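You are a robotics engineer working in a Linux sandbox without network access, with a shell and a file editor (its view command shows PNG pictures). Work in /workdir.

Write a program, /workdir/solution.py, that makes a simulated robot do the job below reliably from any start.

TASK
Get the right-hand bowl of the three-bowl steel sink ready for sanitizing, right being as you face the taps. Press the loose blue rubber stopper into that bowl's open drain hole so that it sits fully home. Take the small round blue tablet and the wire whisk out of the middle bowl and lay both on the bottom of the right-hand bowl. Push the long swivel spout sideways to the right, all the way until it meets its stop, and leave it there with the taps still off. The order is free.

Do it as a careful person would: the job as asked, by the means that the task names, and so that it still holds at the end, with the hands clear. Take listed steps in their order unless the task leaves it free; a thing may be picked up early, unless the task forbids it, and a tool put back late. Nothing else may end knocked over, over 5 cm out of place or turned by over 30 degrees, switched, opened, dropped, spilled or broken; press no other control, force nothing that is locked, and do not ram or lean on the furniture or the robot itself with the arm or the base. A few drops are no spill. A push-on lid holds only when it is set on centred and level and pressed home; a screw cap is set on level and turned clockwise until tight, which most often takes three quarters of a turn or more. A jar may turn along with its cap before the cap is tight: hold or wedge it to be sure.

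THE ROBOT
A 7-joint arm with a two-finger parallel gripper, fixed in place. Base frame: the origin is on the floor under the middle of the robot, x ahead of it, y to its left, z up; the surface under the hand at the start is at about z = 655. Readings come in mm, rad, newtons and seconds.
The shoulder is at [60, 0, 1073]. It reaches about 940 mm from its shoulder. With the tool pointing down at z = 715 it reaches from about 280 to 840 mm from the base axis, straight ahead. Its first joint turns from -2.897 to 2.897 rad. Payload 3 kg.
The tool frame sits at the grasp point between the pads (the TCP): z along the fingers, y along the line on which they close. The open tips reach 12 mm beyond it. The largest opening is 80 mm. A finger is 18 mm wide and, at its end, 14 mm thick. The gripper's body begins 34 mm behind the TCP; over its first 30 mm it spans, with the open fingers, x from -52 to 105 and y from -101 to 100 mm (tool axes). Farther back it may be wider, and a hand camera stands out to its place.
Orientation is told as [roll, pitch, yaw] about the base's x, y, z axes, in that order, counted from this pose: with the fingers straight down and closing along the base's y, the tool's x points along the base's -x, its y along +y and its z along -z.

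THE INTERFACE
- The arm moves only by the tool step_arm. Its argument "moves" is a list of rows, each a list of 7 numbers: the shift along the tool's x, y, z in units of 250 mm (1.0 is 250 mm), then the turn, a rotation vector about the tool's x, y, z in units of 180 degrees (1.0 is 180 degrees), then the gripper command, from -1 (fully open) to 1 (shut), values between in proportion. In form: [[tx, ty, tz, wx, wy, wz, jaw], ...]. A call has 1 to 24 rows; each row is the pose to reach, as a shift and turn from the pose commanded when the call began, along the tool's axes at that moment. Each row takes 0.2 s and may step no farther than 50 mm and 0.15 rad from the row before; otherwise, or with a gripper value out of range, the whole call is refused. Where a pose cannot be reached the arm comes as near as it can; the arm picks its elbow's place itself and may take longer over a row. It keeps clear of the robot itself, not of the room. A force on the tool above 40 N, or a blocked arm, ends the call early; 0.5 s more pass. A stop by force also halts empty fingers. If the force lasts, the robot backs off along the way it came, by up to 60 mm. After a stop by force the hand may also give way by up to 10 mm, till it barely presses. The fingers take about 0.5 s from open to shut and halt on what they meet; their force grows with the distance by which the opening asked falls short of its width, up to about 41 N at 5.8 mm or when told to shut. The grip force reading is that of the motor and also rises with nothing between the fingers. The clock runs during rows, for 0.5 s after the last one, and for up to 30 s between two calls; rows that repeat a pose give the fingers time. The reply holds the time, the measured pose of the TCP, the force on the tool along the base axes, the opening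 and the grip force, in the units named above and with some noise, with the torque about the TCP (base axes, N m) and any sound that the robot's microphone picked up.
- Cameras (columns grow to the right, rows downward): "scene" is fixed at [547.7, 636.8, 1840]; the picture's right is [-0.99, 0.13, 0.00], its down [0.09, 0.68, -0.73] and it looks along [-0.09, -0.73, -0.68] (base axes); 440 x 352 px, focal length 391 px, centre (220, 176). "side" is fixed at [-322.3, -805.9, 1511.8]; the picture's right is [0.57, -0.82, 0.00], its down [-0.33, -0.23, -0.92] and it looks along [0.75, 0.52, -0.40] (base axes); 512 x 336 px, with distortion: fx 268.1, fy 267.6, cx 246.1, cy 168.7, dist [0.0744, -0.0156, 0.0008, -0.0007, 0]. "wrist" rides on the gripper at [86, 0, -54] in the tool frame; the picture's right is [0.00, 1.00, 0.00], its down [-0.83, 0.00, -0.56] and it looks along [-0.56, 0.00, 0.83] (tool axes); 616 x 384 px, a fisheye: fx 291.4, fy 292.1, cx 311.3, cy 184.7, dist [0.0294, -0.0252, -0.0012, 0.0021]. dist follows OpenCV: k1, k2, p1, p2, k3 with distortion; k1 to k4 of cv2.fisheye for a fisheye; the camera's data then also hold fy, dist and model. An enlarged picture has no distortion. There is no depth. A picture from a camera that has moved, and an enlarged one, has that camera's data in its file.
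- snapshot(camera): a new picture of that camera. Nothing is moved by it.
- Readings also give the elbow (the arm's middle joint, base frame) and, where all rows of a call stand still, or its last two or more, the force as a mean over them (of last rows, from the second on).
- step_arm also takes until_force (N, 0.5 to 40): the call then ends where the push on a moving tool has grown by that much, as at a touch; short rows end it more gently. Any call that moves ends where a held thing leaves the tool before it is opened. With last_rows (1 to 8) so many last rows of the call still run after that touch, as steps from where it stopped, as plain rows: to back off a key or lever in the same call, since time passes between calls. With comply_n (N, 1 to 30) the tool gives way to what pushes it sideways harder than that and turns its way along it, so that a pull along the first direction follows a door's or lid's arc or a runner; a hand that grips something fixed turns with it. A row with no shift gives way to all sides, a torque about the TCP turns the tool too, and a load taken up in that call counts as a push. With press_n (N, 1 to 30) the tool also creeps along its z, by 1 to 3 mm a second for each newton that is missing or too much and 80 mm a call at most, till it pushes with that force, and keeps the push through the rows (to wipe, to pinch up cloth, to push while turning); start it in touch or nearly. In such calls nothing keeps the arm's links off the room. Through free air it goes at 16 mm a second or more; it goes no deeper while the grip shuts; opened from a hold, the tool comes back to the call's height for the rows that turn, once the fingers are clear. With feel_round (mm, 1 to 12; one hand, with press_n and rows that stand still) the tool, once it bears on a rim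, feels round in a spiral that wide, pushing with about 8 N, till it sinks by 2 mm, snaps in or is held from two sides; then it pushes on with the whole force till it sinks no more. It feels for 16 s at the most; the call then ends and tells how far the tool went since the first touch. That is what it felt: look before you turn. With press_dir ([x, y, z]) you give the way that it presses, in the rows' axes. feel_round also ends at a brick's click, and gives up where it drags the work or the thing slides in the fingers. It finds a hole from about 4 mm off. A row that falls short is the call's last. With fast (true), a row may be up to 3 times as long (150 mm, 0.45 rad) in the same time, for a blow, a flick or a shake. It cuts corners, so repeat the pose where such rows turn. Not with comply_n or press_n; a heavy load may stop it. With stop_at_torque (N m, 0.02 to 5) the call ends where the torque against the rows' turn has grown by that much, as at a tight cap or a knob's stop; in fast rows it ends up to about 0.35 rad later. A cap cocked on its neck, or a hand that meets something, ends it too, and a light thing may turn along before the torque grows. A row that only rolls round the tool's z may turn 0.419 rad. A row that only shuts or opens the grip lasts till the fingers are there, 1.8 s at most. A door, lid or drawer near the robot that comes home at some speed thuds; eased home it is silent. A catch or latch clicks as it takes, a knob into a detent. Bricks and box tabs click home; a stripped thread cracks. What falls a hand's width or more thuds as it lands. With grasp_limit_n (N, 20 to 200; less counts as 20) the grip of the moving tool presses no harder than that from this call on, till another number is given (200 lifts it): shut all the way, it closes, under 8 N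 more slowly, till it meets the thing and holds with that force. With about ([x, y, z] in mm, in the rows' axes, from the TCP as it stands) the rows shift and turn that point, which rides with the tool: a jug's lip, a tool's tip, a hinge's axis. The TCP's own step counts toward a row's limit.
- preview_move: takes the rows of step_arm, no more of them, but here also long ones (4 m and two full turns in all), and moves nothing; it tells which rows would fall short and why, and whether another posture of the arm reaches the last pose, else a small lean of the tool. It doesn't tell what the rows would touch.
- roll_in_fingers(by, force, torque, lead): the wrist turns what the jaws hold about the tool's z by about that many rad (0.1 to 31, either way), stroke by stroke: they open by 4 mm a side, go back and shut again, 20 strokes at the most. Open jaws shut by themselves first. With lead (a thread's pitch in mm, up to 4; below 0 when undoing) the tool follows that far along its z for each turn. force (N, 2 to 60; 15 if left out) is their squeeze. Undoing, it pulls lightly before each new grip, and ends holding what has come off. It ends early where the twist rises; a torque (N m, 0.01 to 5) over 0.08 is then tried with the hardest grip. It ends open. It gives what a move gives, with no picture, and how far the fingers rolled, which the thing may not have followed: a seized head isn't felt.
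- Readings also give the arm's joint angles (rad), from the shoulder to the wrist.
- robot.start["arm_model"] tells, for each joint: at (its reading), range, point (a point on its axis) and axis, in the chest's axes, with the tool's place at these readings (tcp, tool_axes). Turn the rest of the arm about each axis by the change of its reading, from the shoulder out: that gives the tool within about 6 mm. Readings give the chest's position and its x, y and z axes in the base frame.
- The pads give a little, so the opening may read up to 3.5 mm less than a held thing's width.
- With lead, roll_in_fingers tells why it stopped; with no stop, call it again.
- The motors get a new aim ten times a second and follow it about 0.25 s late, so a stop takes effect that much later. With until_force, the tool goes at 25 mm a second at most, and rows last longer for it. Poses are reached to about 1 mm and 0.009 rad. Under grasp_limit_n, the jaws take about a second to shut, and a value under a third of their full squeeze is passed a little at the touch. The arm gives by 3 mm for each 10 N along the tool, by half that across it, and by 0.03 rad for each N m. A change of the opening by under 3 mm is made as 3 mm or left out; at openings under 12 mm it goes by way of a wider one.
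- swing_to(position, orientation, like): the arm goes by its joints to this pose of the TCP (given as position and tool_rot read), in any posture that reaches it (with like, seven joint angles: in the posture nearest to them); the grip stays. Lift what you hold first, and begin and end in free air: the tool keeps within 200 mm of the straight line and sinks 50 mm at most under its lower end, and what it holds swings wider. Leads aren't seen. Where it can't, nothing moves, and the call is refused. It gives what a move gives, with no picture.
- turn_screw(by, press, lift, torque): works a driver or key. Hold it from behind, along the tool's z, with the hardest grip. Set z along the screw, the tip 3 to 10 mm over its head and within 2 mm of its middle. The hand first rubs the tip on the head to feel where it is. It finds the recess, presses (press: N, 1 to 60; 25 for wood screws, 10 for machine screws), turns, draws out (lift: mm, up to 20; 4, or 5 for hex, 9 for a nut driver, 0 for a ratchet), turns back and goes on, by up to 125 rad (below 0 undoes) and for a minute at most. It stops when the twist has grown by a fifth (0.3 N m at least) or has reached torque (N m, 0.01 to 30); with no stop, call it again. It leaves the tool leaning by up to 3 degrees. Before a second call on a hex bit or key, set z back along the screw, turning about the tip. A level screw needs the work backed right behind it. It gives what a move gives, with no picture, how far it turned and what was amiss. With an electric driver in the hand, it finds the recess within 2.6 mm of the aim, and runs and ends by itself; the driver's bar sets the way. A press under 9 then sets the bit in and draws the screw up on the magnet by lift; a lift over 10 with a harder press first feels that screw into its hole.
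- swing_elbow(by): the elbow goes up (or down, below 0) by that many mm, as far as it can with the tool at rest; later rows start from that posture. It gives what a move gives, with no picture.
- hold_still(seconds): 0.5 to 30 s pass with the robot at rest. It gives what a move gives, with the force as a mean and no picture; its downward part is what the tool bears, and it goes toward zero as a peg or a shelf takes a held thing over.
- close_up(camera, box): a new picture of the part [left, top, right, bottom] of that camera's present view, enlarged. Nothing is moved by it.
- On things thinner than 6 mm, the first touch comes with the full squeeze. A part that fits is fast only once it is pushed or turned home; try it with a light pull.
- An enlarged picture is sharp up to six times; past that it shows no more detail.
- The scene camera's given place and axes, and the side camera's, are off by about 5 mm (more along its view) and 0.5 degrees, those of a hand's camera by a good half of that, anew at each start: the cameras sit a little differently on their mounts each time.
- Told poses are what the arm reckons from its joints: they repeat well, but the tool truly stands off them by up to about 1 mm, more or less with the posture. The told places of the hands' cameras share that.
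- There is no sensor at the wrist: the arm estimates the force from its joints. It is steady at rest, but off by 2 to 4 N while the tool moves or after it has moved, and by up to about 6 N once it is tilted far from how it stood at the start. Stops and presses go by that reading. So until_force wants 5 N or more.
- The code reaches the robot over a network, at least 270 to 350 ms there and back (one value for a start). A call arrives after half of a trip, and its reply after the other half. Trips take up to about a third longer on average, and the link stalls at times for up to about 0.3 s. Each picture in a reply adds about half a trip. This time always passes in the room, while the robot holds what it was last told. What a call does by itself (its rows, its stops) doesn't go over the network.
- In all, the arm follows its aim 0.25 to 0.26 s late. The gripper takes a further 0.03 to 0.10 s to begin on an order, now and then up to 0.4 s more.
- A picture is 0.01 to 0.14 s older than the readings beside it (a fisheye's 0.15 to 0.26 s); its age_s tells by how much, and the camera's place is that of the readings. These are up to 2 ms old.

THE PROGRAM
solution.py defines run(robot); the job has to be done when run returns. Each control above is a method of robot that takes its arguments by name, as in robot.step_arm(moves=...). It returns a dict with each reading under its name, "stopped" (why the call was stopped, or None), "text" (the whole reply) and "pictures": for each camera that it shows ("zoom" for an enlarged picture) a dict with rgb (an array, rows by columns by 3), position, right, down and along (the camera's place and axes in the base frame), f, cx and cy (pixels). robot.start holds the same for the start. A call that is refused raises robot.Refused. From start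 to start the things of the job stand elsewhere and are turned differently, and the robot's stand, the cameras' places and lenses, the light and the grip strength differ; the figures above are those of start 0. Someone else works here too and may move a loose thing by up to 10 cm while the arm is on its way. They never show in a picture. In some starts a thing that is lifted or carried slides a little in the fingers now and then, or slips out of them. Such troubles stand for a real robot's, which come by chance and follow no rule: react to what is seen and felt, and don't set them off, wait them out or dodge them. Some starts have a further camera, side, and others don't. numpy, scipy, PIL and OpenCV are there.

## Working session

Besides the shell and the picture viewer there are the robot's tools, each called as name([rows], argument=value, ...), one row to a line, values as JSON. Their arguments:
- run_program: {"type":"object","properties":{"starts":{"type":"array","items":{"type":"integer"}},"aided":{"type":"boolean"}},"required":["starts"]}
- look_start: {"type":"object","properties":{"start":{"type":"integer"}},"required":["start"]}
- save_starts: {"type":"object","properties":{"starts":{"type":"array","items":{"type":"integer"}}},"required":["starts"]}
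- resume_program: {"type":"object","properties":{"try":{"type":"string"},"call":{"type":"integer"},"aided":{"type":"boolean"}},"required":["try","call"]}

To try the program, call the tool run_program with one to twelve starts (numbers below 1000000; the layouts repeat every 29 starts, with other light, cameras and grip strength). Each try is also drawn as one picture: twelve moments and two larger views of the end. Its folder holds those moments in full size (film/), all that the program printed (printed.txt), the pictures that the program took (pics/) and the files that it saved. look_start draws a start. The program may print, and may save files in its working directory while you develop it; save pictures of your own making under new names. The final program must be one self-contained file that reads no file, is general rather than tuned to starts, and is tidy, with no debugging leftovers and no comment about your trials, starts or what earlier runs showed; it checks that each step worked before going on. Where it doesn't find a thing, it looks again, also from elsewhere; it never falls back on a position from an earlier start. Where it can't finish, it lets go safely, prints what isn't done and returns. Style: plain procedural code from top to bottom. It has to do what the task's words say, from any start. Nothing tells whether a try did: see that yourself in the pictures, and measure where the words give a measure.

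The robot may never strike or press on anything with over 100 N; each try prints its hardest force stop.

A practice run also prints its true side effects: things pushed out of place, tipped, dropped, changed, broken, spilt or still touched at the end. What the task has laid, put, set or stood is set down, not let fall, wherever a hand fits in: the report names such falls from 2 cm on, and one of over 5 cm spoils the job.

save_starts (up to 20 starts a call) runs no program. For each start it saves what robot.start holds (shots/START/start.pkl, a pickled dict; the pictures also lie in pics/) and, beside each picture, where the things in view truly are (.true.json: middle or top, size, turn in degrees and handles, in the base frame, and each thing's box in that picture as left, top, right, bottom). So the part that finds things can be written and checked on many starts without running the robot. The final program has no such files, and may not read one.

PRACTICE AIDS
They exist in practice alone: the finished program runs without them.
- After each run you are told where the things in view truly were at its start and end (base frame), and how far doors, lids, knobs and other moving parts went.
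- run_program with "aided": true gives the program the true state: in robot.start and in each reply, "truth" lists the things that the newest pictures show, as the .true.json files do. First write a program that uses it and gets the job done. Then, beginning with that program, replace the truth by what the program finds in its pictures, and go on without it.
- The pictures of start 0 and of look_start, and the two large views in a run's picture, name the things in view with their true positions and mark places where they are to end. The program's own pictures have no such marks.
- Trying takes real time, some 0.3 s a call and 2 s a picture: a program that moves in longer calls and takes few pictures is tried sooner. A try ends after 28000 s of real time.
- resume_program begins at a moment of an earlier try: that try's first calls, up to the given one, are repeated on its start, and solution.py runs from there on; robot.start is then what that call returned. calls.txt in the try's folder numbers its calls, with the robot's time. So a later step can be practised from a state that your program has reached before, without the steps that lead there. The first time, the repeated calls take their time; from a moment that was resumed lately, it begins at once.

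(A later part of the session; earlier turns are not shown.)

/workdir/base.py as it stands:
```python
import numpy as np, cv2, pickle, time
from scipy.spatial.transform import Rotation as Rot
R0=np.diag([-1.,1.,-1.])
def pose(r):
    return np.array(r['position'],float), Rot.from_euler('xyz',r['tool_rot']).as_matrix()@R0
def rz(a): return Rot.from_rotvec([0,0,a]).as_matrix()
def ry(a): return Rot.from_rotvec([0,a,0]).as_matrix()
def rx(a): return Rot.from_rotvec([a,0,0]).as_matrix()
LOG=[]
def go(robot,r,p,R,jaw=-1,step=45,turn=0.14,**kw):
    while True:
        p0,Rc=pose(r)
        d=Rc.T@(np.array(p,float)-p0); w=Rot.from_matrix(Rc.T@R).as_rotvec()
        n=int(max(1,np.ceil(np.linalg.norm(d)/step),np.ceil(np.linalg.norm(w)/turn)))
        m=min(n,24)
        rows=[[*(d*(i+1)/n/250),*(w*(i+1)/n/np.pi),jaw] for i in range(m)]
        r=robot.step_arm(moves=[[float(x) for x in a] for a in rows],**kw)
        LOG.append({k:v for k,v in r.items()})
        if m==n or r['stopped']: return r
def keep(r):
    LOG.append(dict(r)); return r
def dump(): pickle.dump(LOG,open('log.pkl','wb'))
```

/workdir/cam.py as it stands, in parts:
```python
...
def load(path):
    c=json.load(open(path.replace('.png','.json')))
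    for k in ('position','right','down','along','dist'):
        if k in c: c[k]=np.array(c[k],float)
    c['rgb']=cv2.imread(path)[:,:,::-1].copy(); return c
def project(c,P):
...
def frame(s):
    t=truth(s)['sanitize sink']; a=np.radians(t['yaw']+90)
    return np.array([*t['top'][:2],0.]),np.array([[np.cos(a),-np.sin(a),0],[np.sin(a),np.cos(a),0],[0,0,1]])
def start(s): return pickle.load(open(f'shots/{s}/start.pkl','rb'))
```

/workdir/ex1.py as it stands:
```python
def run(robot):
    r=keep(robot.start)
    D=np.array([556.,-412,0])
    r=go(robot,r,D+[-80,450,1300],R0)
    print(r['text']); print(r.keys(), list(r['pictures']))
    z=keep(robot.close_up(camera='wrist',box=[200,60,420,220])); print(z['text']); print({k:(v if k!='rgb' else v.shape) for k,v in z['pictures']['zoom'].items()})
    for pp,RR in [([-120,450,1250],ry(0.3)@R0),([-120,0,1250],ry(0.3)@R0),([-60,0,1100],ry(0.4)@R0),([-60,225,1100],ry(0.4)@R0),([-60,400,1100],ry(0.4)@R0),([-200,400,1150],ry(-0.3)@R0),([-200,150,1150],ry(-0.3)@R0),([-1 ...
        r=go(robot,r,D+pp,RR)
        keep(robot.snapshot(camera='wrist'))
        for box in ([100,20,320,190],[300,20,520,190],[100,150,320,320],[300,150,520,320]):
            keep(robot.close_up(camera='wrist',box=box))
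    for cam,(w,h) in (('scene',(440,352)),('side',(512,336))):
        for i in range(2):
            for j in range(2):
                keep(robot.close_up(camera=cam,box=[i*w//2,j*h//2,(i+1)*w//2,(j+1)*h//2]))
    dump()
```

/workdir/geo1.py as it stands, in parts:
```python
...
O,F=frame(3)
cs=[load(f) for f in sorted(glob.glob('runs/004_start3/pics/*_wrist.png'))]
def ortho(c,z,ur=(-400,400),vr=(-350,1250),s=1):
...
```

```bash
cd /workdir && cat > geo2.py <<'E'
from cam import *
O,F=frame(3)
cs=[load(f) for f in sorted(glob.glob('runs/004_start3/pics/*_wrist.png'))]
def ortho(c,z,ur=(-400,350),vr=(-400,1300),s=1):
    U,V=np.meshgrid(np.arange(ur[1],ur[0],-s),np.arange(vr[1],vr[0],-s),indexing='ij')
    P=np.stack([U,V,np.full(U.shape,z)],-1)@F.T+O
    m=project(c,P).astype(np.float32)
    im=cv2.remap(c['rgb'],m[...,0],m[...,1],cv2.INTER_CUBIC)[:,:,::-1].copy()
    im=cv2.convertScaleAbs(im,alpha=1.4)
    for u in range(ur[0],ur[1],50):
        y=int((ur[1]-u)/s)
        for v in range(vr[0],vr[1],50):
            x=int((vr[1]-v)/s); cv2.circle(im,(x,y),1,(0,255,0),-1)
            if u==0 and v%100==0: cv2.putText(im,str(v),(x,y),0,.4,(0,255,255))
            if v==100: cv2.putText(im,str(u),(x,y),0,.4,(0,255,255))
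    return im
cv2.imwrite('v/a.png',np.vstack([ortho(cs[0],892),ortho(cs[2],892)]))
E
python3 geo2.py
```

```text
(no output)
```

View /workdir/v/a.png

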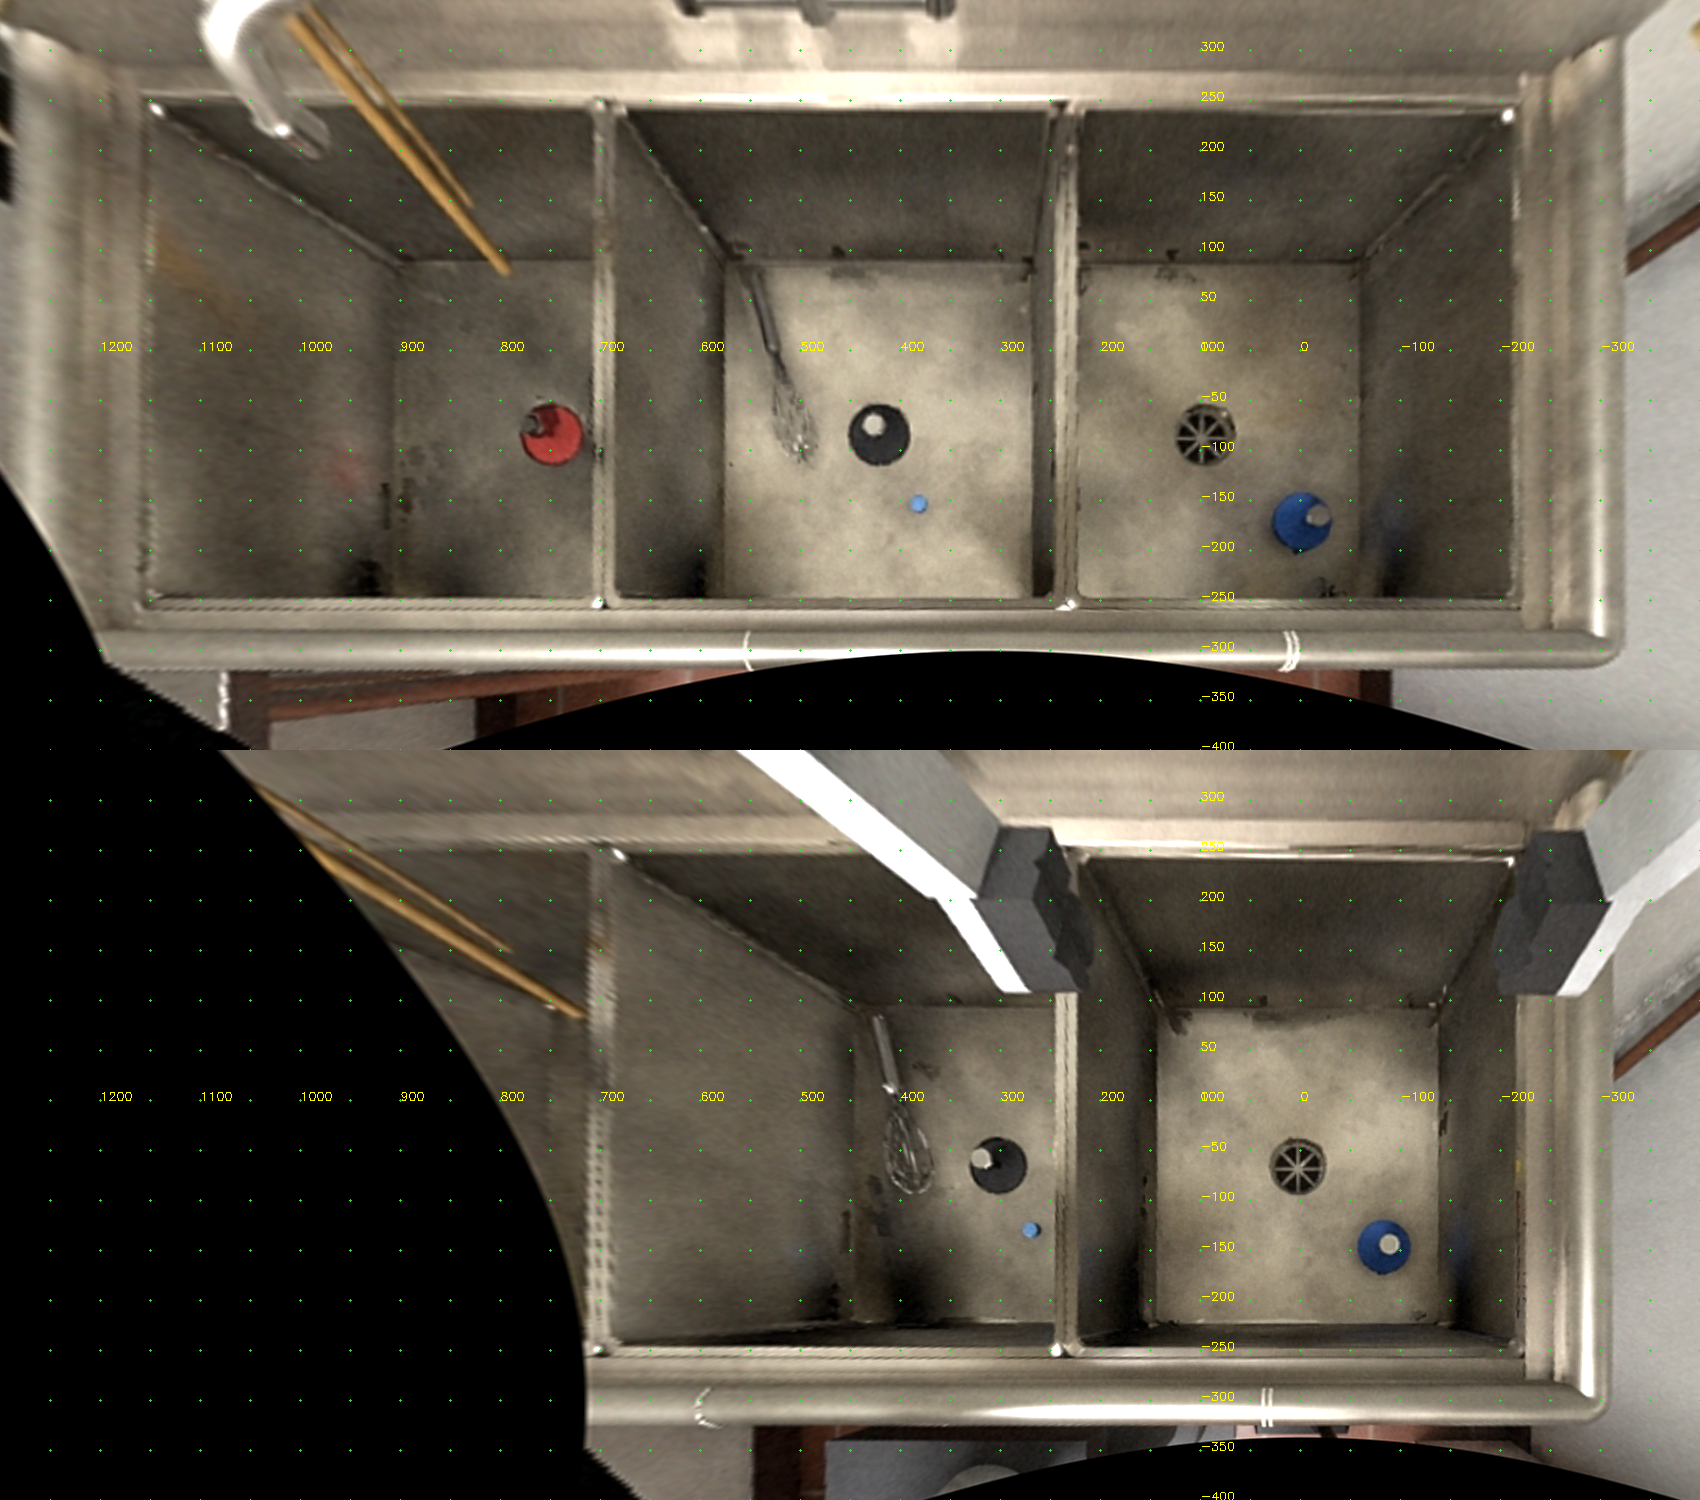

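```bash
cd /workdir && cat > geo3.py <<'E'
from cam import *
import matplotlib; matplotlib.use('Agg'); import matplotlib.pyplot as plt
from scipy.optimize import least_squares
from scipy.spatial.transform import Rotation as Rot
O,F=frame(3)
fs=sorted(glob.glob('runs/004_start3/pics/*_wrist.png'))
cs=[load(f) for f in fs]
def patch(c,P,h=30,s=0.5):
    U,V=np.meshgrid(np.arange(-h,h,s),np.arange(-h,h,s),indexing='ij')
    Q=np.stack([U,V,0*U],-1)+P; m=project(c,Q).astype(np.float32)
    return cv2.remap(c['rgb'],m[...,0],m[...,1],cv2.INTER_CUBIC).astype(float),Q
obs=[]
for i,c in enumerate(cs):
    for P,h,area in (([456,-7,664.],25,23**2*.785),([431,-543,668.],55,82**2*.785)):
        im,Q=patch(c,np.array(P),h); b=(im[...,2]-im[...,0])/(im.sum(-1)+30)>0.1
        if b.sum()<50: continue
        pts=np.argwhere(b).astype(np.float32); hull=cv2.convexHull(pts); M=cv2.moments(hull)
        if abs(M['m00']/4/area-1)>.35: continue
        q=Q[0,0]+[M['m10']/M['m00']*.5,M['m01']/M['m00']*.5,0]
        obs.append((i,np.array(P),project(c,q))); print(i,P,(q-P).round(1),round(M['m00']/4/area,2))
def adj(c,x):
    A=np.stack([c['right'],c['down'],c['along']],1); B=A@Rot.from_rotvec(x[3:]/1000).as_matrix()
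    d=dict(c); d['position']=c['position']+A@x[:3]; d['right'],d['down'],d['along']=B.T; return d
def res(x): return np.concatenate([(project(adj(cs[i],x),P)-p)/.3 for i,P,p in obs]+[x[:3]/3,x[3:]/5])
s=least_squares(res,np.zeros(6)); print(s.x.round(1),np.abs(s.fun[:-6]).mean()*.3)
np.save('v/cal3.npy',s.x)
E
python3 geo3.py
```

```text
Traceback (most recent call last):
  File "/workdir/geo3.py", line 2, in <module>
    import matplotlib; matplotlib.use('Agg'); import matplotlib.pyplot as plt
    ^^^^^^^^^^^^^^^^^
ModuleNotFoundError: No module named 'matplotlib'
```

```bash
cd /workdir && sed -i '/matplotlib/d' geo3.py && python3 geo3.py; pip list 2>/dev/null | head -40; which gcc g++ cc
```

```text
0 [456, -7, 664.0] [-3.3  3.7  0. ] 0.78
0 [431, -543, 668.0] [-4.4  7.9  0. ] 0.93
1 [456, -7, 664.0] [-2.4  2.7  0. ] 0.83
1 [431, -543, 668.0] [-4.1  8.6  0. ] 0.99
2 [456, -7, 664.0] [-0.9  5.   0. ] 0.91
2 [431, -543, 668.0] [-1.9  4.7  0. ] 0.93
3 [431, -543, 668.0] [-0.3  4.5  0. ] 0.94
4 [456, -7, 664.0] [1.  2.5 0. ] 0.94
4 [431, -543, 668.0] [-0.4  5.9  0. ] 0.98
5 [456, -7, 664.0] [-1.6  2.7  0. ] 0.87
5 [431, -543, 668.0] [-3.3 10.3  0. ] 1.02
6 [456, -7, 664.0] [-3.2  2.7  0. ] 0.96
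6 [431, -543, 668.0] [-4.  10.1  0. ] 1.03
7 [456, -7, 664.0] [-3.8  3.3  0. ] 1.03
7 [431, -543, 668.0] [-4.8  7.3  0. ] 0.95
8 [456, -7, 664.0] [-3.3  3.4  0. ] 1.06
[ 0.4 -0.4 -1.2 -4.8 -5.8 -4.2] 0.4591607299538776which: no gcc in (/usr/local/sbin:/usr/local/bin:/usr/sbin:/usr/bin:/sbin:/bin)
which: no g++ in (/usr/local/sbin:/usr/local/bin:/usr/sbin:/usr/bin:/sbin:/bin)
which: no cc in (/usr/local/sbin:/usr/local/bin:/usr/sbin:/usr/bin:/sbin:/bin)
```

```bash
cd /workdir && cat > geo4.py <<'E'
from cam import *
import sys
def sinkcam(s,cam):
    c=dict(start(s)['pictures'][cam]); O,F=frame(s)
    c['position']=(c['position']-O)@F
    for k in ('right','down','along'): c[k]=c[k]@F
    return c
def show(lst,name,sc=2,cols=2,draw=None):
    ims=[]
    for s,cam in lst:
        c=sinkcam(s,cam); im=np.zeros((384,616,3),np.uint8); a=c['rgb'][:,:,::-1]; im[:a.shape[0],:a.shape[1]]=a
        im=cv2.resize(im,None,fx=sc,fy=sc,interpolation=cv2.INTER_CUBIC)
        if draw:
            for L,col in draw:
                L=np.array(L,float); P=np.concatenate([np.linspace(L[i],L[i+1],20) for i in range(len(L)-1)]); q=(project(c,P)+.5)*sc-.5
                for a,b in zip(q[:-1],q[1:]):
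                    if a[0]>-1000 and b[0]>-1000: cv2.line(im,tuple((a*16).astype(int)),tuple((b*16).astype(int)),col,1,cv2.LINE_AA,4)
        cv2.putText(im,f'{s} {cam}',(5,20),0,.7,(0,255,255),2); ims.append(im)
    cv2.imwrite(name,np.vstack([np.hstack(ims[i:i+cols]) for i in range(0,len(ims),cols)]))
if __name__=='__main__':
    for s in range(29):
        print(s,[(k,sinkcam(s,k)['position'].round().astype(int).tolist()) for k in ('scene','side')], 'base',((-frame(s)[0])@frame(s)[1]).round()[:2])
    show([(0,'side'),(4,'wrist'),(5,'scene'),(13,'scene')],'v/a.png',1.5)
E
python3 geo4.py
```

```text
0 [('scene', [-8, 1099, 1840]), ('side', [-878, -344, 1512])] base [-556.  462.]
1 [('scene', [15, 1248, 2209]), ('side', [136, -3, 2185])] base [-506.  512.]
2 [('scene', [53, 1217, 2215]), ('side', [-290, 462, 2188])] base [-606.  412.]
3 [('scene', [172, 904, 1997]), ('side', [-64, -70, 2189])] base [-556.  412.]
4 [('scene', [-435, -279, 2000]), ('side', [-41, 169, 2218])] base [-556.  462.]
5 [('scene', [-440, -380, 1971]), ('side', [-51, 148, 2237])] base [-556.  462.]
6 [('scene', [-409, 445, 2131]), ('side', [101, -164, 2132])] base [-606.  412.]
7 [('scene', [-804, -323, 1720]), ('side', [-217, 405, 2221])] base [-506.  512.]
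8 [('scene', [-575, -244, 1938]), ('side', [-234, 329, 2198])] base [-506.  462.]
9 [('scene', [80, 1115, 1822]), ('side', [-881, -342, 1508])] base [-506.  462.]
10 [('scene', [149, 1170, 2242]), ('side', [-211, 560, 2169])] base [-656.  462.]
11 [('scene', [-379, 930, 1885]), ('side', [126, -150, 2127])] base [-606.  412.]
12 [('scene', [-248, 315, 2200]), ('side', [-91, 1155, 1781])] base [-456.  462.]
13 [('scene', [51, 1034, 1955]), ('side', [-166, 53, 2232])] base [-607.  512.]
14 [('scene', [-130, 1159, 1818]), ('side', [-79, 138, 2236])] base [-506.  512.]
15 [('scene', [-765, -45, 1954]), ('side', [0, 102, 2236])] base [-506.  512.]
16 [('scene', [115, 1151, 1787]), ('side', [189, 301, 2207])] base [-556.  462.]
17 [('scene', [188, 982, 1950]), ('side', [60, 102, 2223])] base [-506.  462.]
18 [('scene', [-778, -300, 1715]), ('side', [64, 190, 2223])] base [-506.  512.]
19 [('scene', [-252, 926, 2050]), ('side', [-51, 97, 2249])] base [-506.  512.]
20 [('scene', [92, 994, 1923]), ('side', [182, 100, 2189])] base [-606.  412.]
21 [('scene', [-229, 940, 2008]), ('side', [-128, 234, 2238])] base [-607.  512.]
22 [('scene', [185, 1156, 2260]), ('side', [-879, -334, 1528])] base [-556.  462.]
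23 [('scene', [212, 1200, 2200]), ('side', [-334, 286, 2174])] base [-556.  462.]
24 [('scene', [-673, -210, 1857]), ('side', [14, 108, 2200])] base [-506.  412.]
25 [('scene', [113, 992, 1961]), ('side', [-289, 287, 2198])] base [-506.  512.]
26 [('scene', [-313, 482, 2169]), ('side', [-45, -111, 2169])] base [-706.  412.]
27 [('scene', [-578, -304, 2000]), ('side', [-66, 10, 2226])] base [-806.  313.]
28 [('scene', [63, 1034, 1897]), ('side', [-190, 14, 2185])] base [-606.  412.]
```

View /workdir/v/a.png

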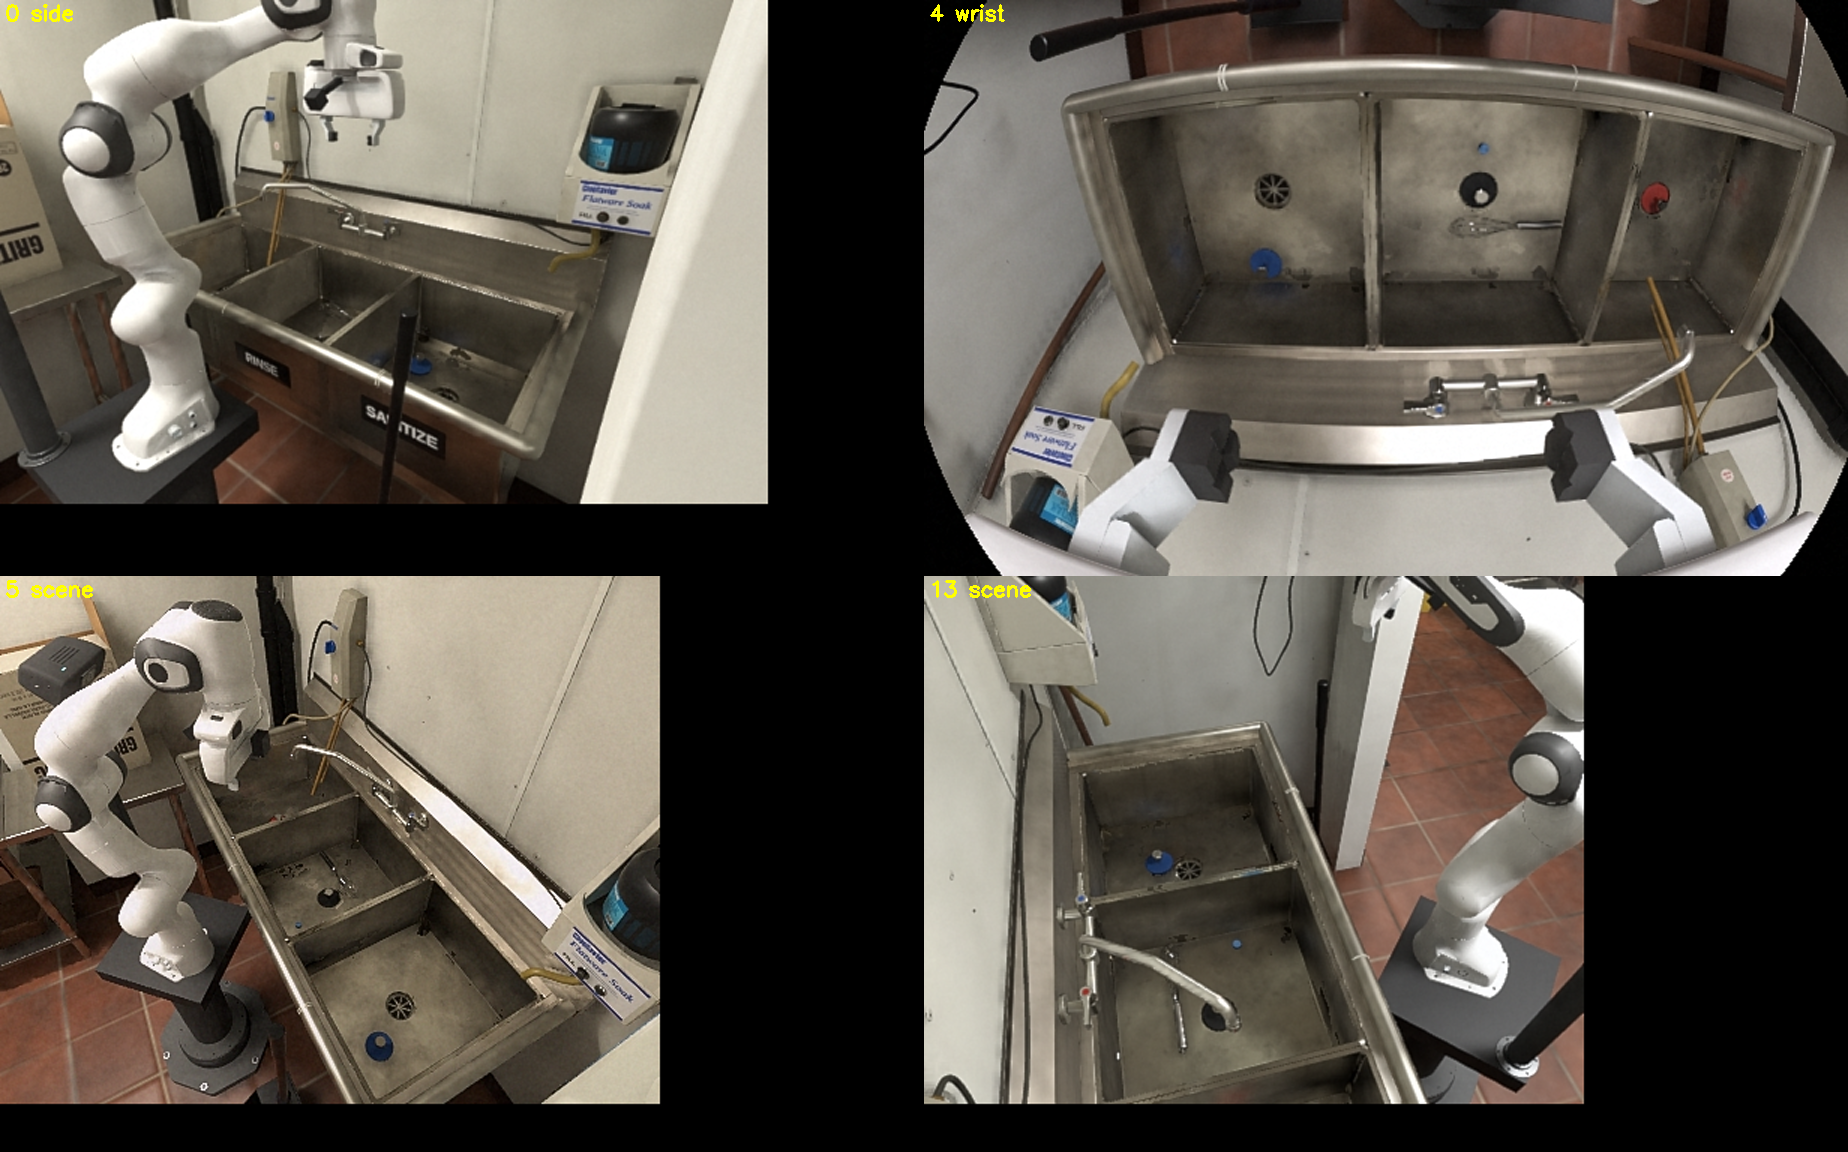

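```bash
cd /workdir && cat > geo5.py <<'E'
from geo4 import *
V=[(0,'side'),(4,'wrist'),(5,'scene'),(13,'scene')]; off=[(0,0),(924,0),(0,576),(924,576)]
C=[sinkcam(*v) for v in V]
def T(name,*pts):
    obs=[(C[i],(np.array(p,float)-off[i]+.5)/1.5-.5) for i,p in enumerate(pts) if p]
    P,e=tri(obs); print(name,P.round(),e)
T('mop top',(408,315),(1038,46),None,(1324,681))
T('roll corner',(533,450),(1073,103),None,(1262,727))
T('spout tip',(265,196),(1685,332),(297,755),(1233,1025))
T('presoak LL',(559,224),(1113,421),(541,941))
T('presoak LR',(655,236),(1038,407),(625,1023))
T('hose',(550,270),(1135,366),(523,972),(1108,725))
T('tube',(272,264),(1650,279),(314,795))
T('knob',(268,116),(1757,516),(331,647))
T('splash TR',(608,262),(1122,418))
T('tape',(379,379),(1223,75),(305,1009),(1293,790))
T('tape2',None,(1577,76),(233,872),(1360,958))
print('mop foot',onz(C[1],(np.array([1270,8.])-off[1])/1.5,150), 'pillar',onz(C[3],(np.array([[1338,870.],[1362,868]])-off[3])/1.5,0))
def box(u0,u1,v0,v1,z0,z1):
    r=lambda z:[(u0,v0,z),(u1,v0,z),(u1,v1,z),(u0,v1,z),(u0,v0,z)]
    return [r(z0),r(z1)]+[[(u,v,z0),(u,v,z1)] for u in(u0,u1) for v in (v0,v1)]
E
python3 geo5.py
```

```text
mop top [-399.  -92. 1178.] [3.3, 4.4, 3.0]
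roll corner [-293. -282.  919.] [1.3, 3.8, 2.5]
spout tip [   6.  691. 1148.] [0.8, 2.4, 2.2, 2.3]
presoak LL [ 157. -186. 1186.] [2.5, 1.8, 3.2]
presoak LR [ 160. -373. 1189.] [1.8, 0.6, 2.8]
hose [ 143. -192. 1073.] [3.2, 0.5, 3.0, 1.9]
tube [161. 881. 783.] [0.9, 1.3, 0.4]
knob [ 258.  911. 1369.] [0.4, 1.2, 0.3]
splash TR [ 317. -306. 1057.] [2.9, 3.4]
tape [-300.   22.  935.] [4.5, 2.4, 2.6, 2.9]
tape2 [-299.  524.  933.] [3.3, 1.2, 0.9]
mop foot [[-407.02751096 -104.10850934  150.        ]] pillar [[-6.79821403e+02 -3.87531878e+02  0.00000000e+00]
 [-7.88431293e+02 -3.73074228e+02  2.27373675e-13]]
```

```bash
cd /workdir && cat > ex2.py <<'E'
def zoomat(robot,cam,P,h):
    c=robot.start['pictures'][cam]; d=np.array(P)-c['position']; z=d@c['along']
    x=c['cx']+c['f']*(d@c['right'])/z; y=c['cy']+c['f']*(d@c['down'])/z; s=c['f']*h/z
    H,W=c['rgb'].shape[:2]
    keep(robot.close_up(camera=cam,box=[int(max(0,x-s)),int(max(0,y-s)),int(min(W,x+s)),int(min(H,y+s))]))
def run(robot):
    r=keep(robot.start)
    D=np.array([556.,-462,0])
    for yaw in (0,0.6,1.2,1.8,-0.6,-1.2,-1.9,-2.6):
        r=go(robot,r,D+[-130,150,1060],rz(yaw)@R0,jaw=-1 if yaw>=0 else 1)
        r=keep(robot.step_arm(moves=[[0,0,0,0,0,0,-1 if yaw>=0 else 1]]))
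        zoomat(robot,'side',D+[-150,150,1200],230)
        zoomat(robot,'scene',D+[-150,150,1200],230)
        keep(robot.snapshot(camera='wrist'))
    r=go(robot,r,D+[-130,150,1060],R0)
    r=keep(robot.swing_elbow(by=-60)); print(r['text'])
    r=go(robot,r,D+[-130,250,1160],R0); print(r['text'])
    r=go(robot,r,D+[-130,450,1160],R0); print(r['text'])
    r=keep(robot.swing_elbow(by=200)); print(r['text'])
    print(robot.preview_move(moves=[[-2,0,1,0,0,0,-1]]))
    for pp,RR in [([-150,560,1250],ry(-0.6)@R0),([-150,700,1230],ry(-0.7)@R0),([-100,400,1230],rz(0.8)@ry(-0.7)@R0),([-50,400,1130],rz(1.2)@ry(-0.9)@R0),([-50,500,1400],ry(0.1)@R0),([0,300,1100],rz(-1.5)@ry(-0.5)@R0),([0,450,1000],rz(-1.5)@ry(-0.3)@R0)]:
        r=go(robot,r,D+pp,RR); print(r['position'],r['joint angles'])
        r=keep(robot.step_arm(moves=[[0,0,0,0,0,0,-1]]))
        keep(robot.snapshot(camera='wrist'))
        keep(robot.close_up(camera='wrist',box=[130,0,490,360]))
    dump()
E
cat base.py ex2.py > solution.py
```

```text
(no output)
```

run_program(starts=[0], aided=true)

```text
start 0: the program ran to its end; ended at 78 s after 74 calls; force stops 0; side effects: none; picture: runs/005_start0/film.png
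truly, at the start (base frame, mm): sink stopper middle [630.0, -342.0, 681.0], turned -168.0 degrees; sanitize sink drain top [556.0, -462.0, 639.0], turned -90.0 degrees; sanitizer tablet middle [441.0, -86.0, 660.0], turned -74.0 degrees; sanitize sink top [556.0, -462.0, 655.0], turned -90.0 degrees; whisk middle [709.0, 3.0, 682.0], turned 89.0 degrees; sink spout middle [672.0, 112.0, 1142.0], turned to -45.0 degrees (shut -52.0, open 52.0)
truly, at the end (base frame, mm): sink stopper middle [630.0, -342.0, 681.0], turned -168.0 degrees; sanitizer tablet middle [441.0, -86.0, 660.0], turned -74.0 degrees; whisk middle [709.0, 3.0, 682.0], turned 89.0 degrees; sink spout middle [672.0, 112.0, 1142.0], turned to -45.0 degrees (shut -52.0, open 52.0); hot tap middle [788.0, 108.0, 1057.0], turned to 0.0 degrees (shut 0.0, open 90.0); cold tap middle [788.0, -133.0, 1057.0], turned to 0.0 degrees (shut 0.0, open 90.0); sink stopper middle [556.0, 0.0, 665.0], turned -70.0 degrees
truly, parts that move: sink spout turns from -52 (shut) to 52 (open) degrees: -45 at the start, -45 to -45 on the way, -45 at the end; cold tap turns from 0 (shut) to 90 (open) degrees: 0 at the start, 0 to 0 on the way, 0 at the end; hot tap turns from 0 (shut) to 90 (open) degrees: 0 at the start, 0 to 0 on the way, 0 at the end
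0.003, -0.002]
ft_force: [1.0, 0.1, 0.1]
wrist_torque: [-0.02, -0.03, 0.18]
opening: 80.0
grasp_force: 0.1
joint angles: [-0.136, -0.616, 0.08, 2.428, 0.051, 1.326, -0.082]
elbow: [-54.1, 21.9, 1377.9]
out of reach, approached as far as the arm can: row 1
chest position: [0.1, -0.1, 1073.1]
chest axes: [[1.0, 0.0, 0.0], [0.0, 1.0, 0.0001], [0.0, -0.0001, 1.0]]
{'stopped': None, 'text': 'would fall short: row 1 (row 1: the arm is stretched; short by 70.0 mm and 0.0 rad; no clear posture reaches the last pose from here)', 'would fall short': 'row 1 (row 1: the arm is stretched; short by 70.0 mm and 0.0 rad; no clear posture reaches the last pose from here)', 'truth': [{'name': 'sink stopper', 'centre': [630.0, -342.0, 681.0], 'size': [82.0, 82.0, 52.0], 'yaw': -168.0, 'tilt': 0, 'foot_top_z': [655.0, 707.0]}, {'name': 'sanitize sink drain', 'top': [556.0, -462.0, 639.0], 'size': [90.0, 90.0], 'yaw': -90.0}, {'name': 'sanitizer tablet', 'centre': [441.0, -86.0, 660.0], 'size': [23.0, 23.0, 11.0], 'yaw': -74.0, 'tilt': 0, 'foot_top_z': [655.0, 666.0]}, {'name': 'sanitize sink', 'top': [556.0, -462.0, 655.0], 'size': [398.0, 450.0], 'yaw': -90.0}, {'name': 'whisk', 'centre': [709.0, 3.0, 682.0], 'size': [289.0, 56.0, 53.0], 'yaw': 89.0, 'tilt': 0, 'foot_top_z': [655.0, 708.0], 'handles': [[709.0, -77.0, 669.0]]}, {'name': 'sink spout', 'centre': [672.0, 112.0, 1142.0], 'handles': [[612.0, 176.0, 1182.0]], 'moves': 'turns', 'axis': [0.0, 0.0, 1.0], 'pivot': [788.0, -12.0, 1007.0], 'now': -45.0, 'shut_open': [-52.0, 52.0]}, {'name': 'hot tap', 'centre': [788.0, 108.0, 1057.0], 'handles': [[788.0, 130.0, 1057.0]], 'moves': 'turns', 'axis': [0.0, 0.0, 1.0], 'pivot': [788.0, 88.0, 1047.0], 'now': 0.0, 'shut_open': [0.0, 90.0]}, {'name': 'cold tap', 'centre': [788.0, -133.0, 1057.0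], 'handles': [[788.0, -154.0, 1057.0]], 'moves': 'turns', 'axis': [0.0, 0.0, -1.0], 'pivot': [788.0, -112.0, 1047.0], 'now': 0.0, 'shut_open': [0.0, 90.0]}], 'pictures': {}}
[405.4, 98.6, 1250.3] [-0.035, -1.018, 0.272, 2.611, 0.159, 0.937, 0.124]
[406.2, 237.9, 1229.3] [0.007, -0.911, 0.578, 2.56, 0.161, 0.771, 0.456]
[455.5, -62.0, 1229.7] [0.4, -0.888, -0.592, 2.498, 0.099, 0.972, -0.946]
[505.7, -61.0, 1129.5] [0.827, -0.808, -1.098, 2.447, 0.229, 0.942, -1.499]
[506.0, 37.9, 1400.2] [0.414, -0.091, -0.302, 1.274, -0.019, 2.054, 0.103]
[556.5, -163.2, 1100.2] [0.087, -0.159, -0.257, 2.227, -0.625, 1.035, 1.653]
[555.8, -11.4, 1000.1] [0.199, -0.059, -0.141, 2.344, -0.398, 0.89, 1.815]
```

```bash
cd /workdir && tail -n +1 runs/005_start0/printed.txt | grep -E "joint angles|elbow|position: \[[2-9]|reach" | cut -c1-150| head -20; python3 -c "
import cv2,glob,numpy as np
fs=sorted(glob.glob('runs/005_start0/pics/*_zoom.png'))
ims=[cv2.resize(cv2.imread(f),(460,460)) for f in fs[:16]]
for f,i in zip(fs,ims): cv2.putText(i,f[-12:-9],(5,20),0,.7,(0,255,255),2)
ims=ims[0::2]+ims[1::2][:4]
cv2.imwrite('v/a.png',np.vstack([np.hstack(ims[i:i+4]) for i in (0,4,8)]))
"
```

```text
position: [426.0, -311.9, 1060.0]
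joint angles: [-2.096, -0.668, 1.229, 2.265, 0.667, 1.222, -1.213]
elbow: [215.0, 111.9, 1338.2]
position: [425.1, -211.5, 1160.1]
joint angles: [-1.794, -0.878, 0.923, 2.238, 0.663, 1.541, -1.115]
elbow: [171.1, 191.9, 1313.2]
position: [425.9, -11.7, 1160.2]
joint angles: [-1.417, -1.22, 0.848, 2.346, 0.806, 1.775, -0.836]
elbow: [78.0, 283.8, 1233.1]
position: [426.1, -12.9, 1159.5]
joint angles: [-0.136, -0.616, 0.08, 2.428, 0.051, 1.326, -0.082]
elbow: [-54.1, 21.9, 1377.9]
out of reach, approached as far as the arm can: row 1
{'stopped': None, 'text': 'would fall short: row 1 (row 1: the arm is stretched; short by 70.0 mm and 0.0 rad; no clear posture reaches the last pose 
```

View /workdir/v/a.png

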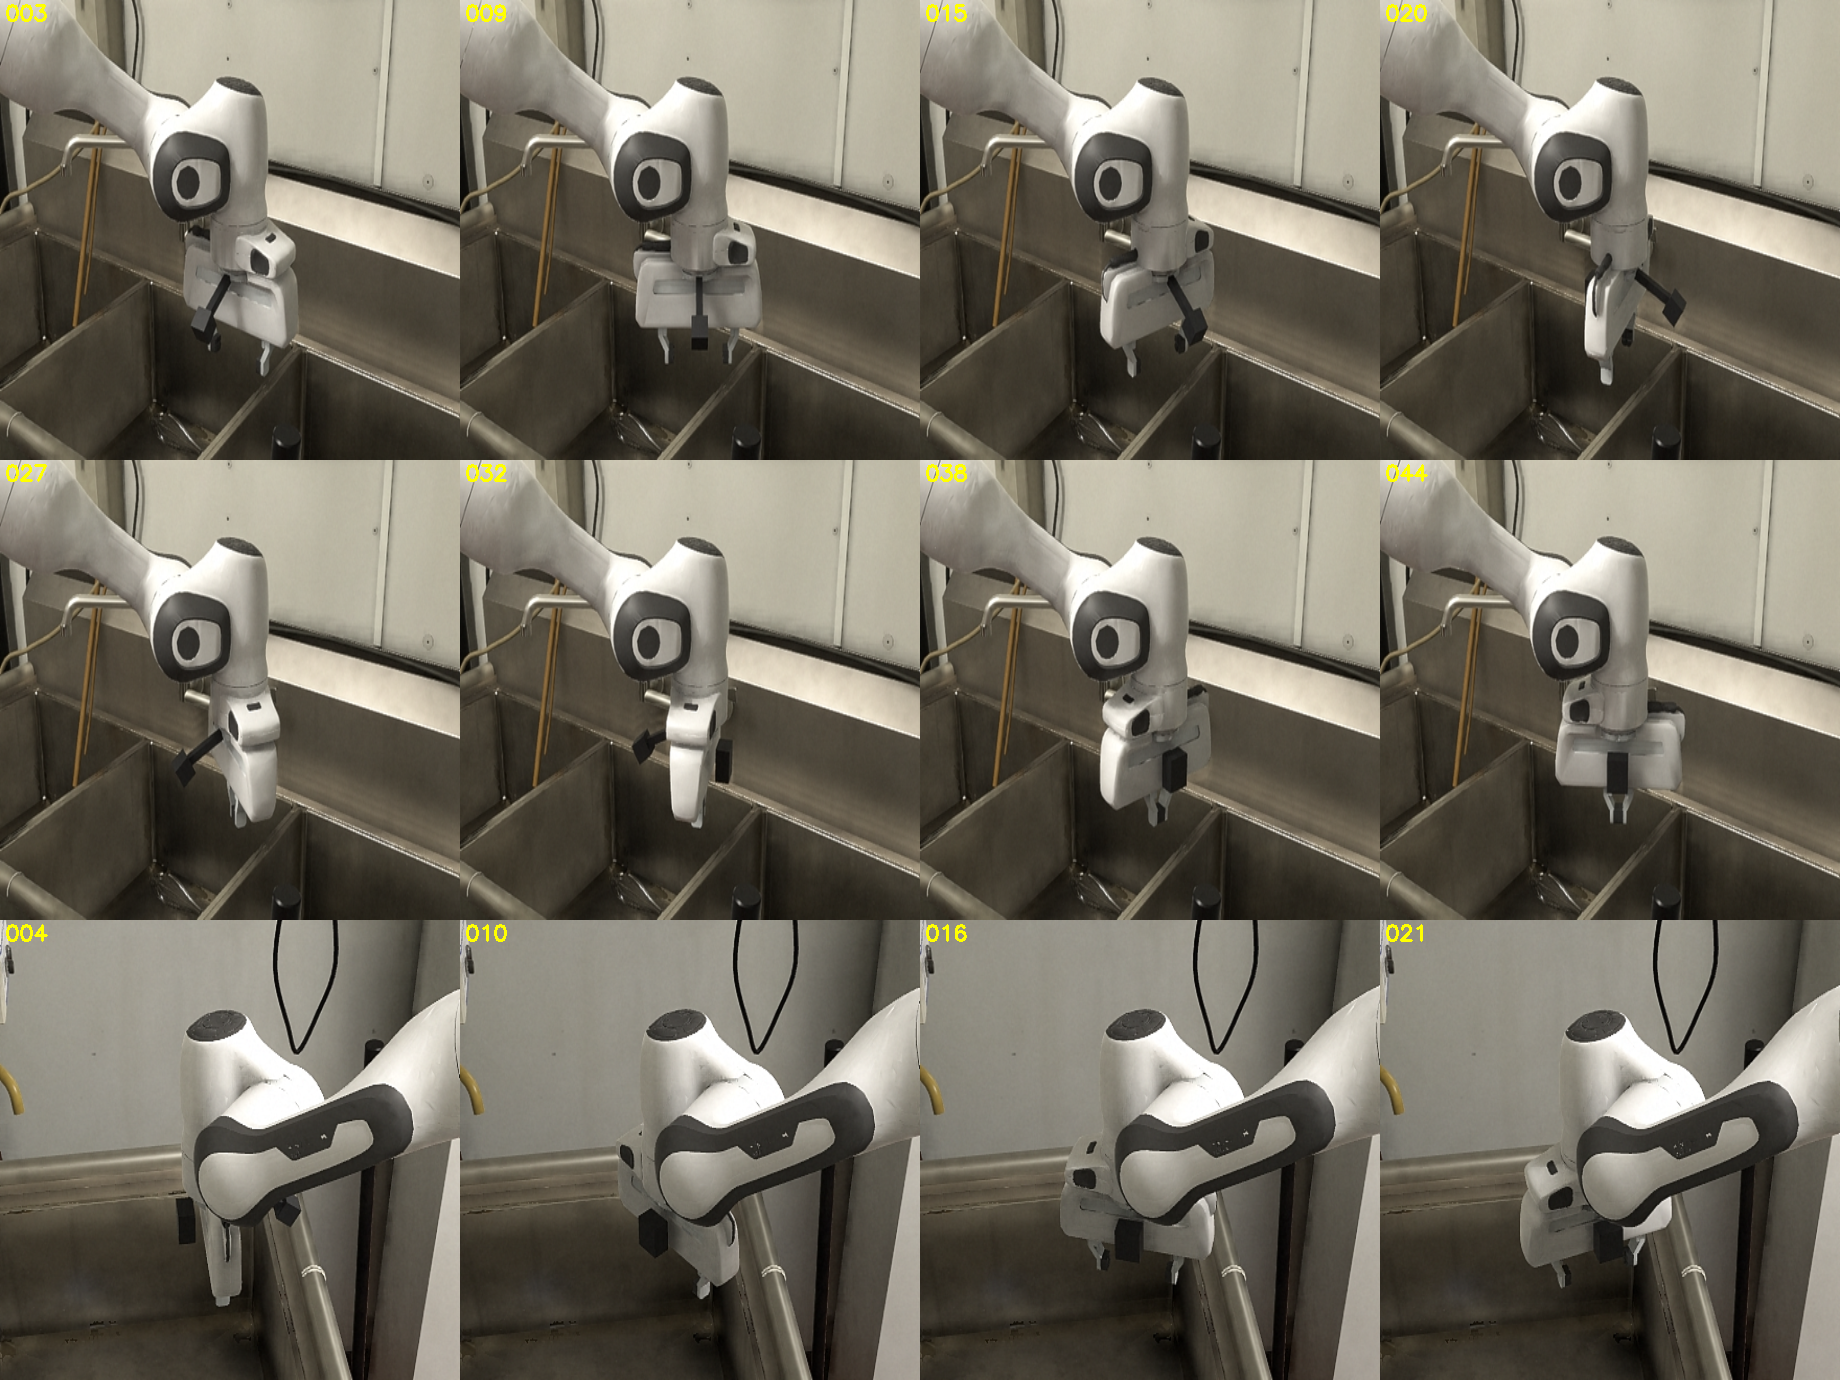

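```bash
cd /workdir && cat > arm.py <<'E'
import numpy as np
SHOULDER=np.array([60.,0,1073])
DH=[(0,0,0),(0,0,-1),(0,316,1),(82.5,0,1),(-82.5,384,-1),(0,0,1),(88,0,1)]
SIGN=np.array([1,1,1,-1,1,-1,1.]); ZERO=np.array([0,0,0,0,0,np.pi,np.pi/4])
def fk(q):
    q=np.asarray(q,float); th=q*SIGN+ZERO; n=q.shape[:-1]
    R=np.broadcast_to(np.eye(3),n+(3,3)); p=np.broadcast_to(SHOULDER,n+(3,)); Rs=[];ps=[]
    for i,(a,d,s) in enumerate(DH):
        x,y,z=R[...,0],R[...,1],R[...,2]
        if s: y,z=s*z,-s*y
        p=p+a*x+d*z; c,sn=np.cos(th[...,i,None]),np.sin(th[...,i,None])
        R=np.stack([c*x+sn*y,c*y-sn*x,z],-1); Rs.append(R); ps.append(p)
    x,y,z=R[...,0],R[...,1],R[...,2]; h=np.sqrt(.5)
    Rs.append(np.stack([h*(y-x),-h*(x+y),z],-1)); ps.append(p+207*z)
    return np.stack(Rs,-3),np.stack(ps,-2)
def line(link,a,b,r,n):
    return [(link,*p,r) for p in np.linspace(a,b,n)]
SPH=np.array(
 line(1,(0,0,-70),(0,0,70),60,3)+line(1,(0,-80,0),(0,-170,0),60,2)
+line(2,(0,0,-110),(30,0,-50),58,2)+line(2,(82,20,0),(82,60,0),55,2)
+line(3,(0,0,20),(0,0,60),55,2)+line(3,(-50,50,15),(-82,100,0),58,2)
+line(4,(0,0,-250),(0,0,-215),58,2)+line(4,(0,30,-190),(0,55,-165),48,2)
+line(4,(16,82,-135),(16,100,-45),27,4)+line(4,(-16,82,-135),(-16,100,-45),27,4)
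+line(4,(0,40,0),(0,82,0),52,3)
+line(5,(0,0,-5),(0,0,12),50,2)+line(5,(45,0,15),(45,20,15),45,2)+line(5,(88,-20,0),(88,45,0),46,3)
+line(6,(0,0,60),(0,0,80),45,2)+line(6,(28,28,80),(52,52,82),29,2)
+line(7,(0,-75,-88),(0,75,-88),30,6)+line(7,(0,-80,-55),(0,80,-55),22,7)
+line(7,(-34,0,-95),(-34,0,-58),20,3)+line(7,(84,0,-60),(90,0,-64),22,2)+line(7,(40,0,-92),(62,0,-78),12,2))
def spheres(q):
    R,p=fk(q); k=SPH[:,0].astype(int)
    return p[...,k,:]+np.einsum('...nij,nj->...ni',R[...,k,:,:],SPH[:,1:4])
def jac(q):
    R,p=fk(q); z=R[...,:7,:,2]*SIGN[:,None]
    return np.swapaxes(np.concatenate([np.cross(z,p[...,7:,:]-p[...,:7,:]),z],-1),-1,-2),R[...,7,:,:],p[...,7,:]
E
cat > t1.py <<'E'
from cam import *; from arm import *; from base import pose
from scipy.spatial.transform import Rotation as Rot
L=pickle.load(open('runs/005_start0/log.pkl','rb'))
ims=[]
for r in L:
    if 'joint angles' in r:
        q=r['joint angles']; R,p=fk(q); p0,R0=pose(r)
        last=r
        if len(ims)<3: print((p[7]-p0).round(1),Rot.from_matrix(R[7].T@R0).as_rotvec().round(3),(p[3]-r['elbow']).round(1))
    elif 'zoom' in r['pictures'] and len(ims)<16:
        c=r['pictures']['zoom']; im=c['rgb'][:,:,::-1].copy(); S=spheres(q); uv=project(c,S); z=(S-c['position'])@c['along']
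        m=np.zeros(im.shape[:2],np.uint8)
        for a,zz,rr in zip(uv,z,SPH[:,4]): cv2.circle(m,tuple(a.round().astype(int)),int(round(c['f']*rr/zz)),255,-1)
        cs,_=cv2.findContours(m,cv2.RETR_LIST,cv2.CHAIN_APPROX_NONE); cv2.drawContours(im,cs,-1,(0,0,255),1)
        ims.append(cv2.resize(im,(500,500)))
cv2.imwrite('v/a.png',np.vstack([np.hstack([ims[i] for i in row]) for row in ([2,6,10],[1,5,11])]))
E
python3 t1.py
```

```text
[-1.1 -0.1 -0.1] [ 0.001  0.    -0.001] [-0.2 -0.4 -0.4]
[-0.6 -0.5  0.1] [ 0.001 -0.001  0.   ] [-0.3 -0.1 -0.2]
[-0.3 -0.4 -0.5] [ 0.001 -0.001 -0.001] [-0.3 -0.1 -0.2]
[0.2 0.1 0.1] [ 0.    -0.     0.001] [-0.1 -0.4 -0.3]
[-0.3  0.6 -0.8] [ 0.002 -0.001  0.002] [-0.1 -0.4 -0.3]
```

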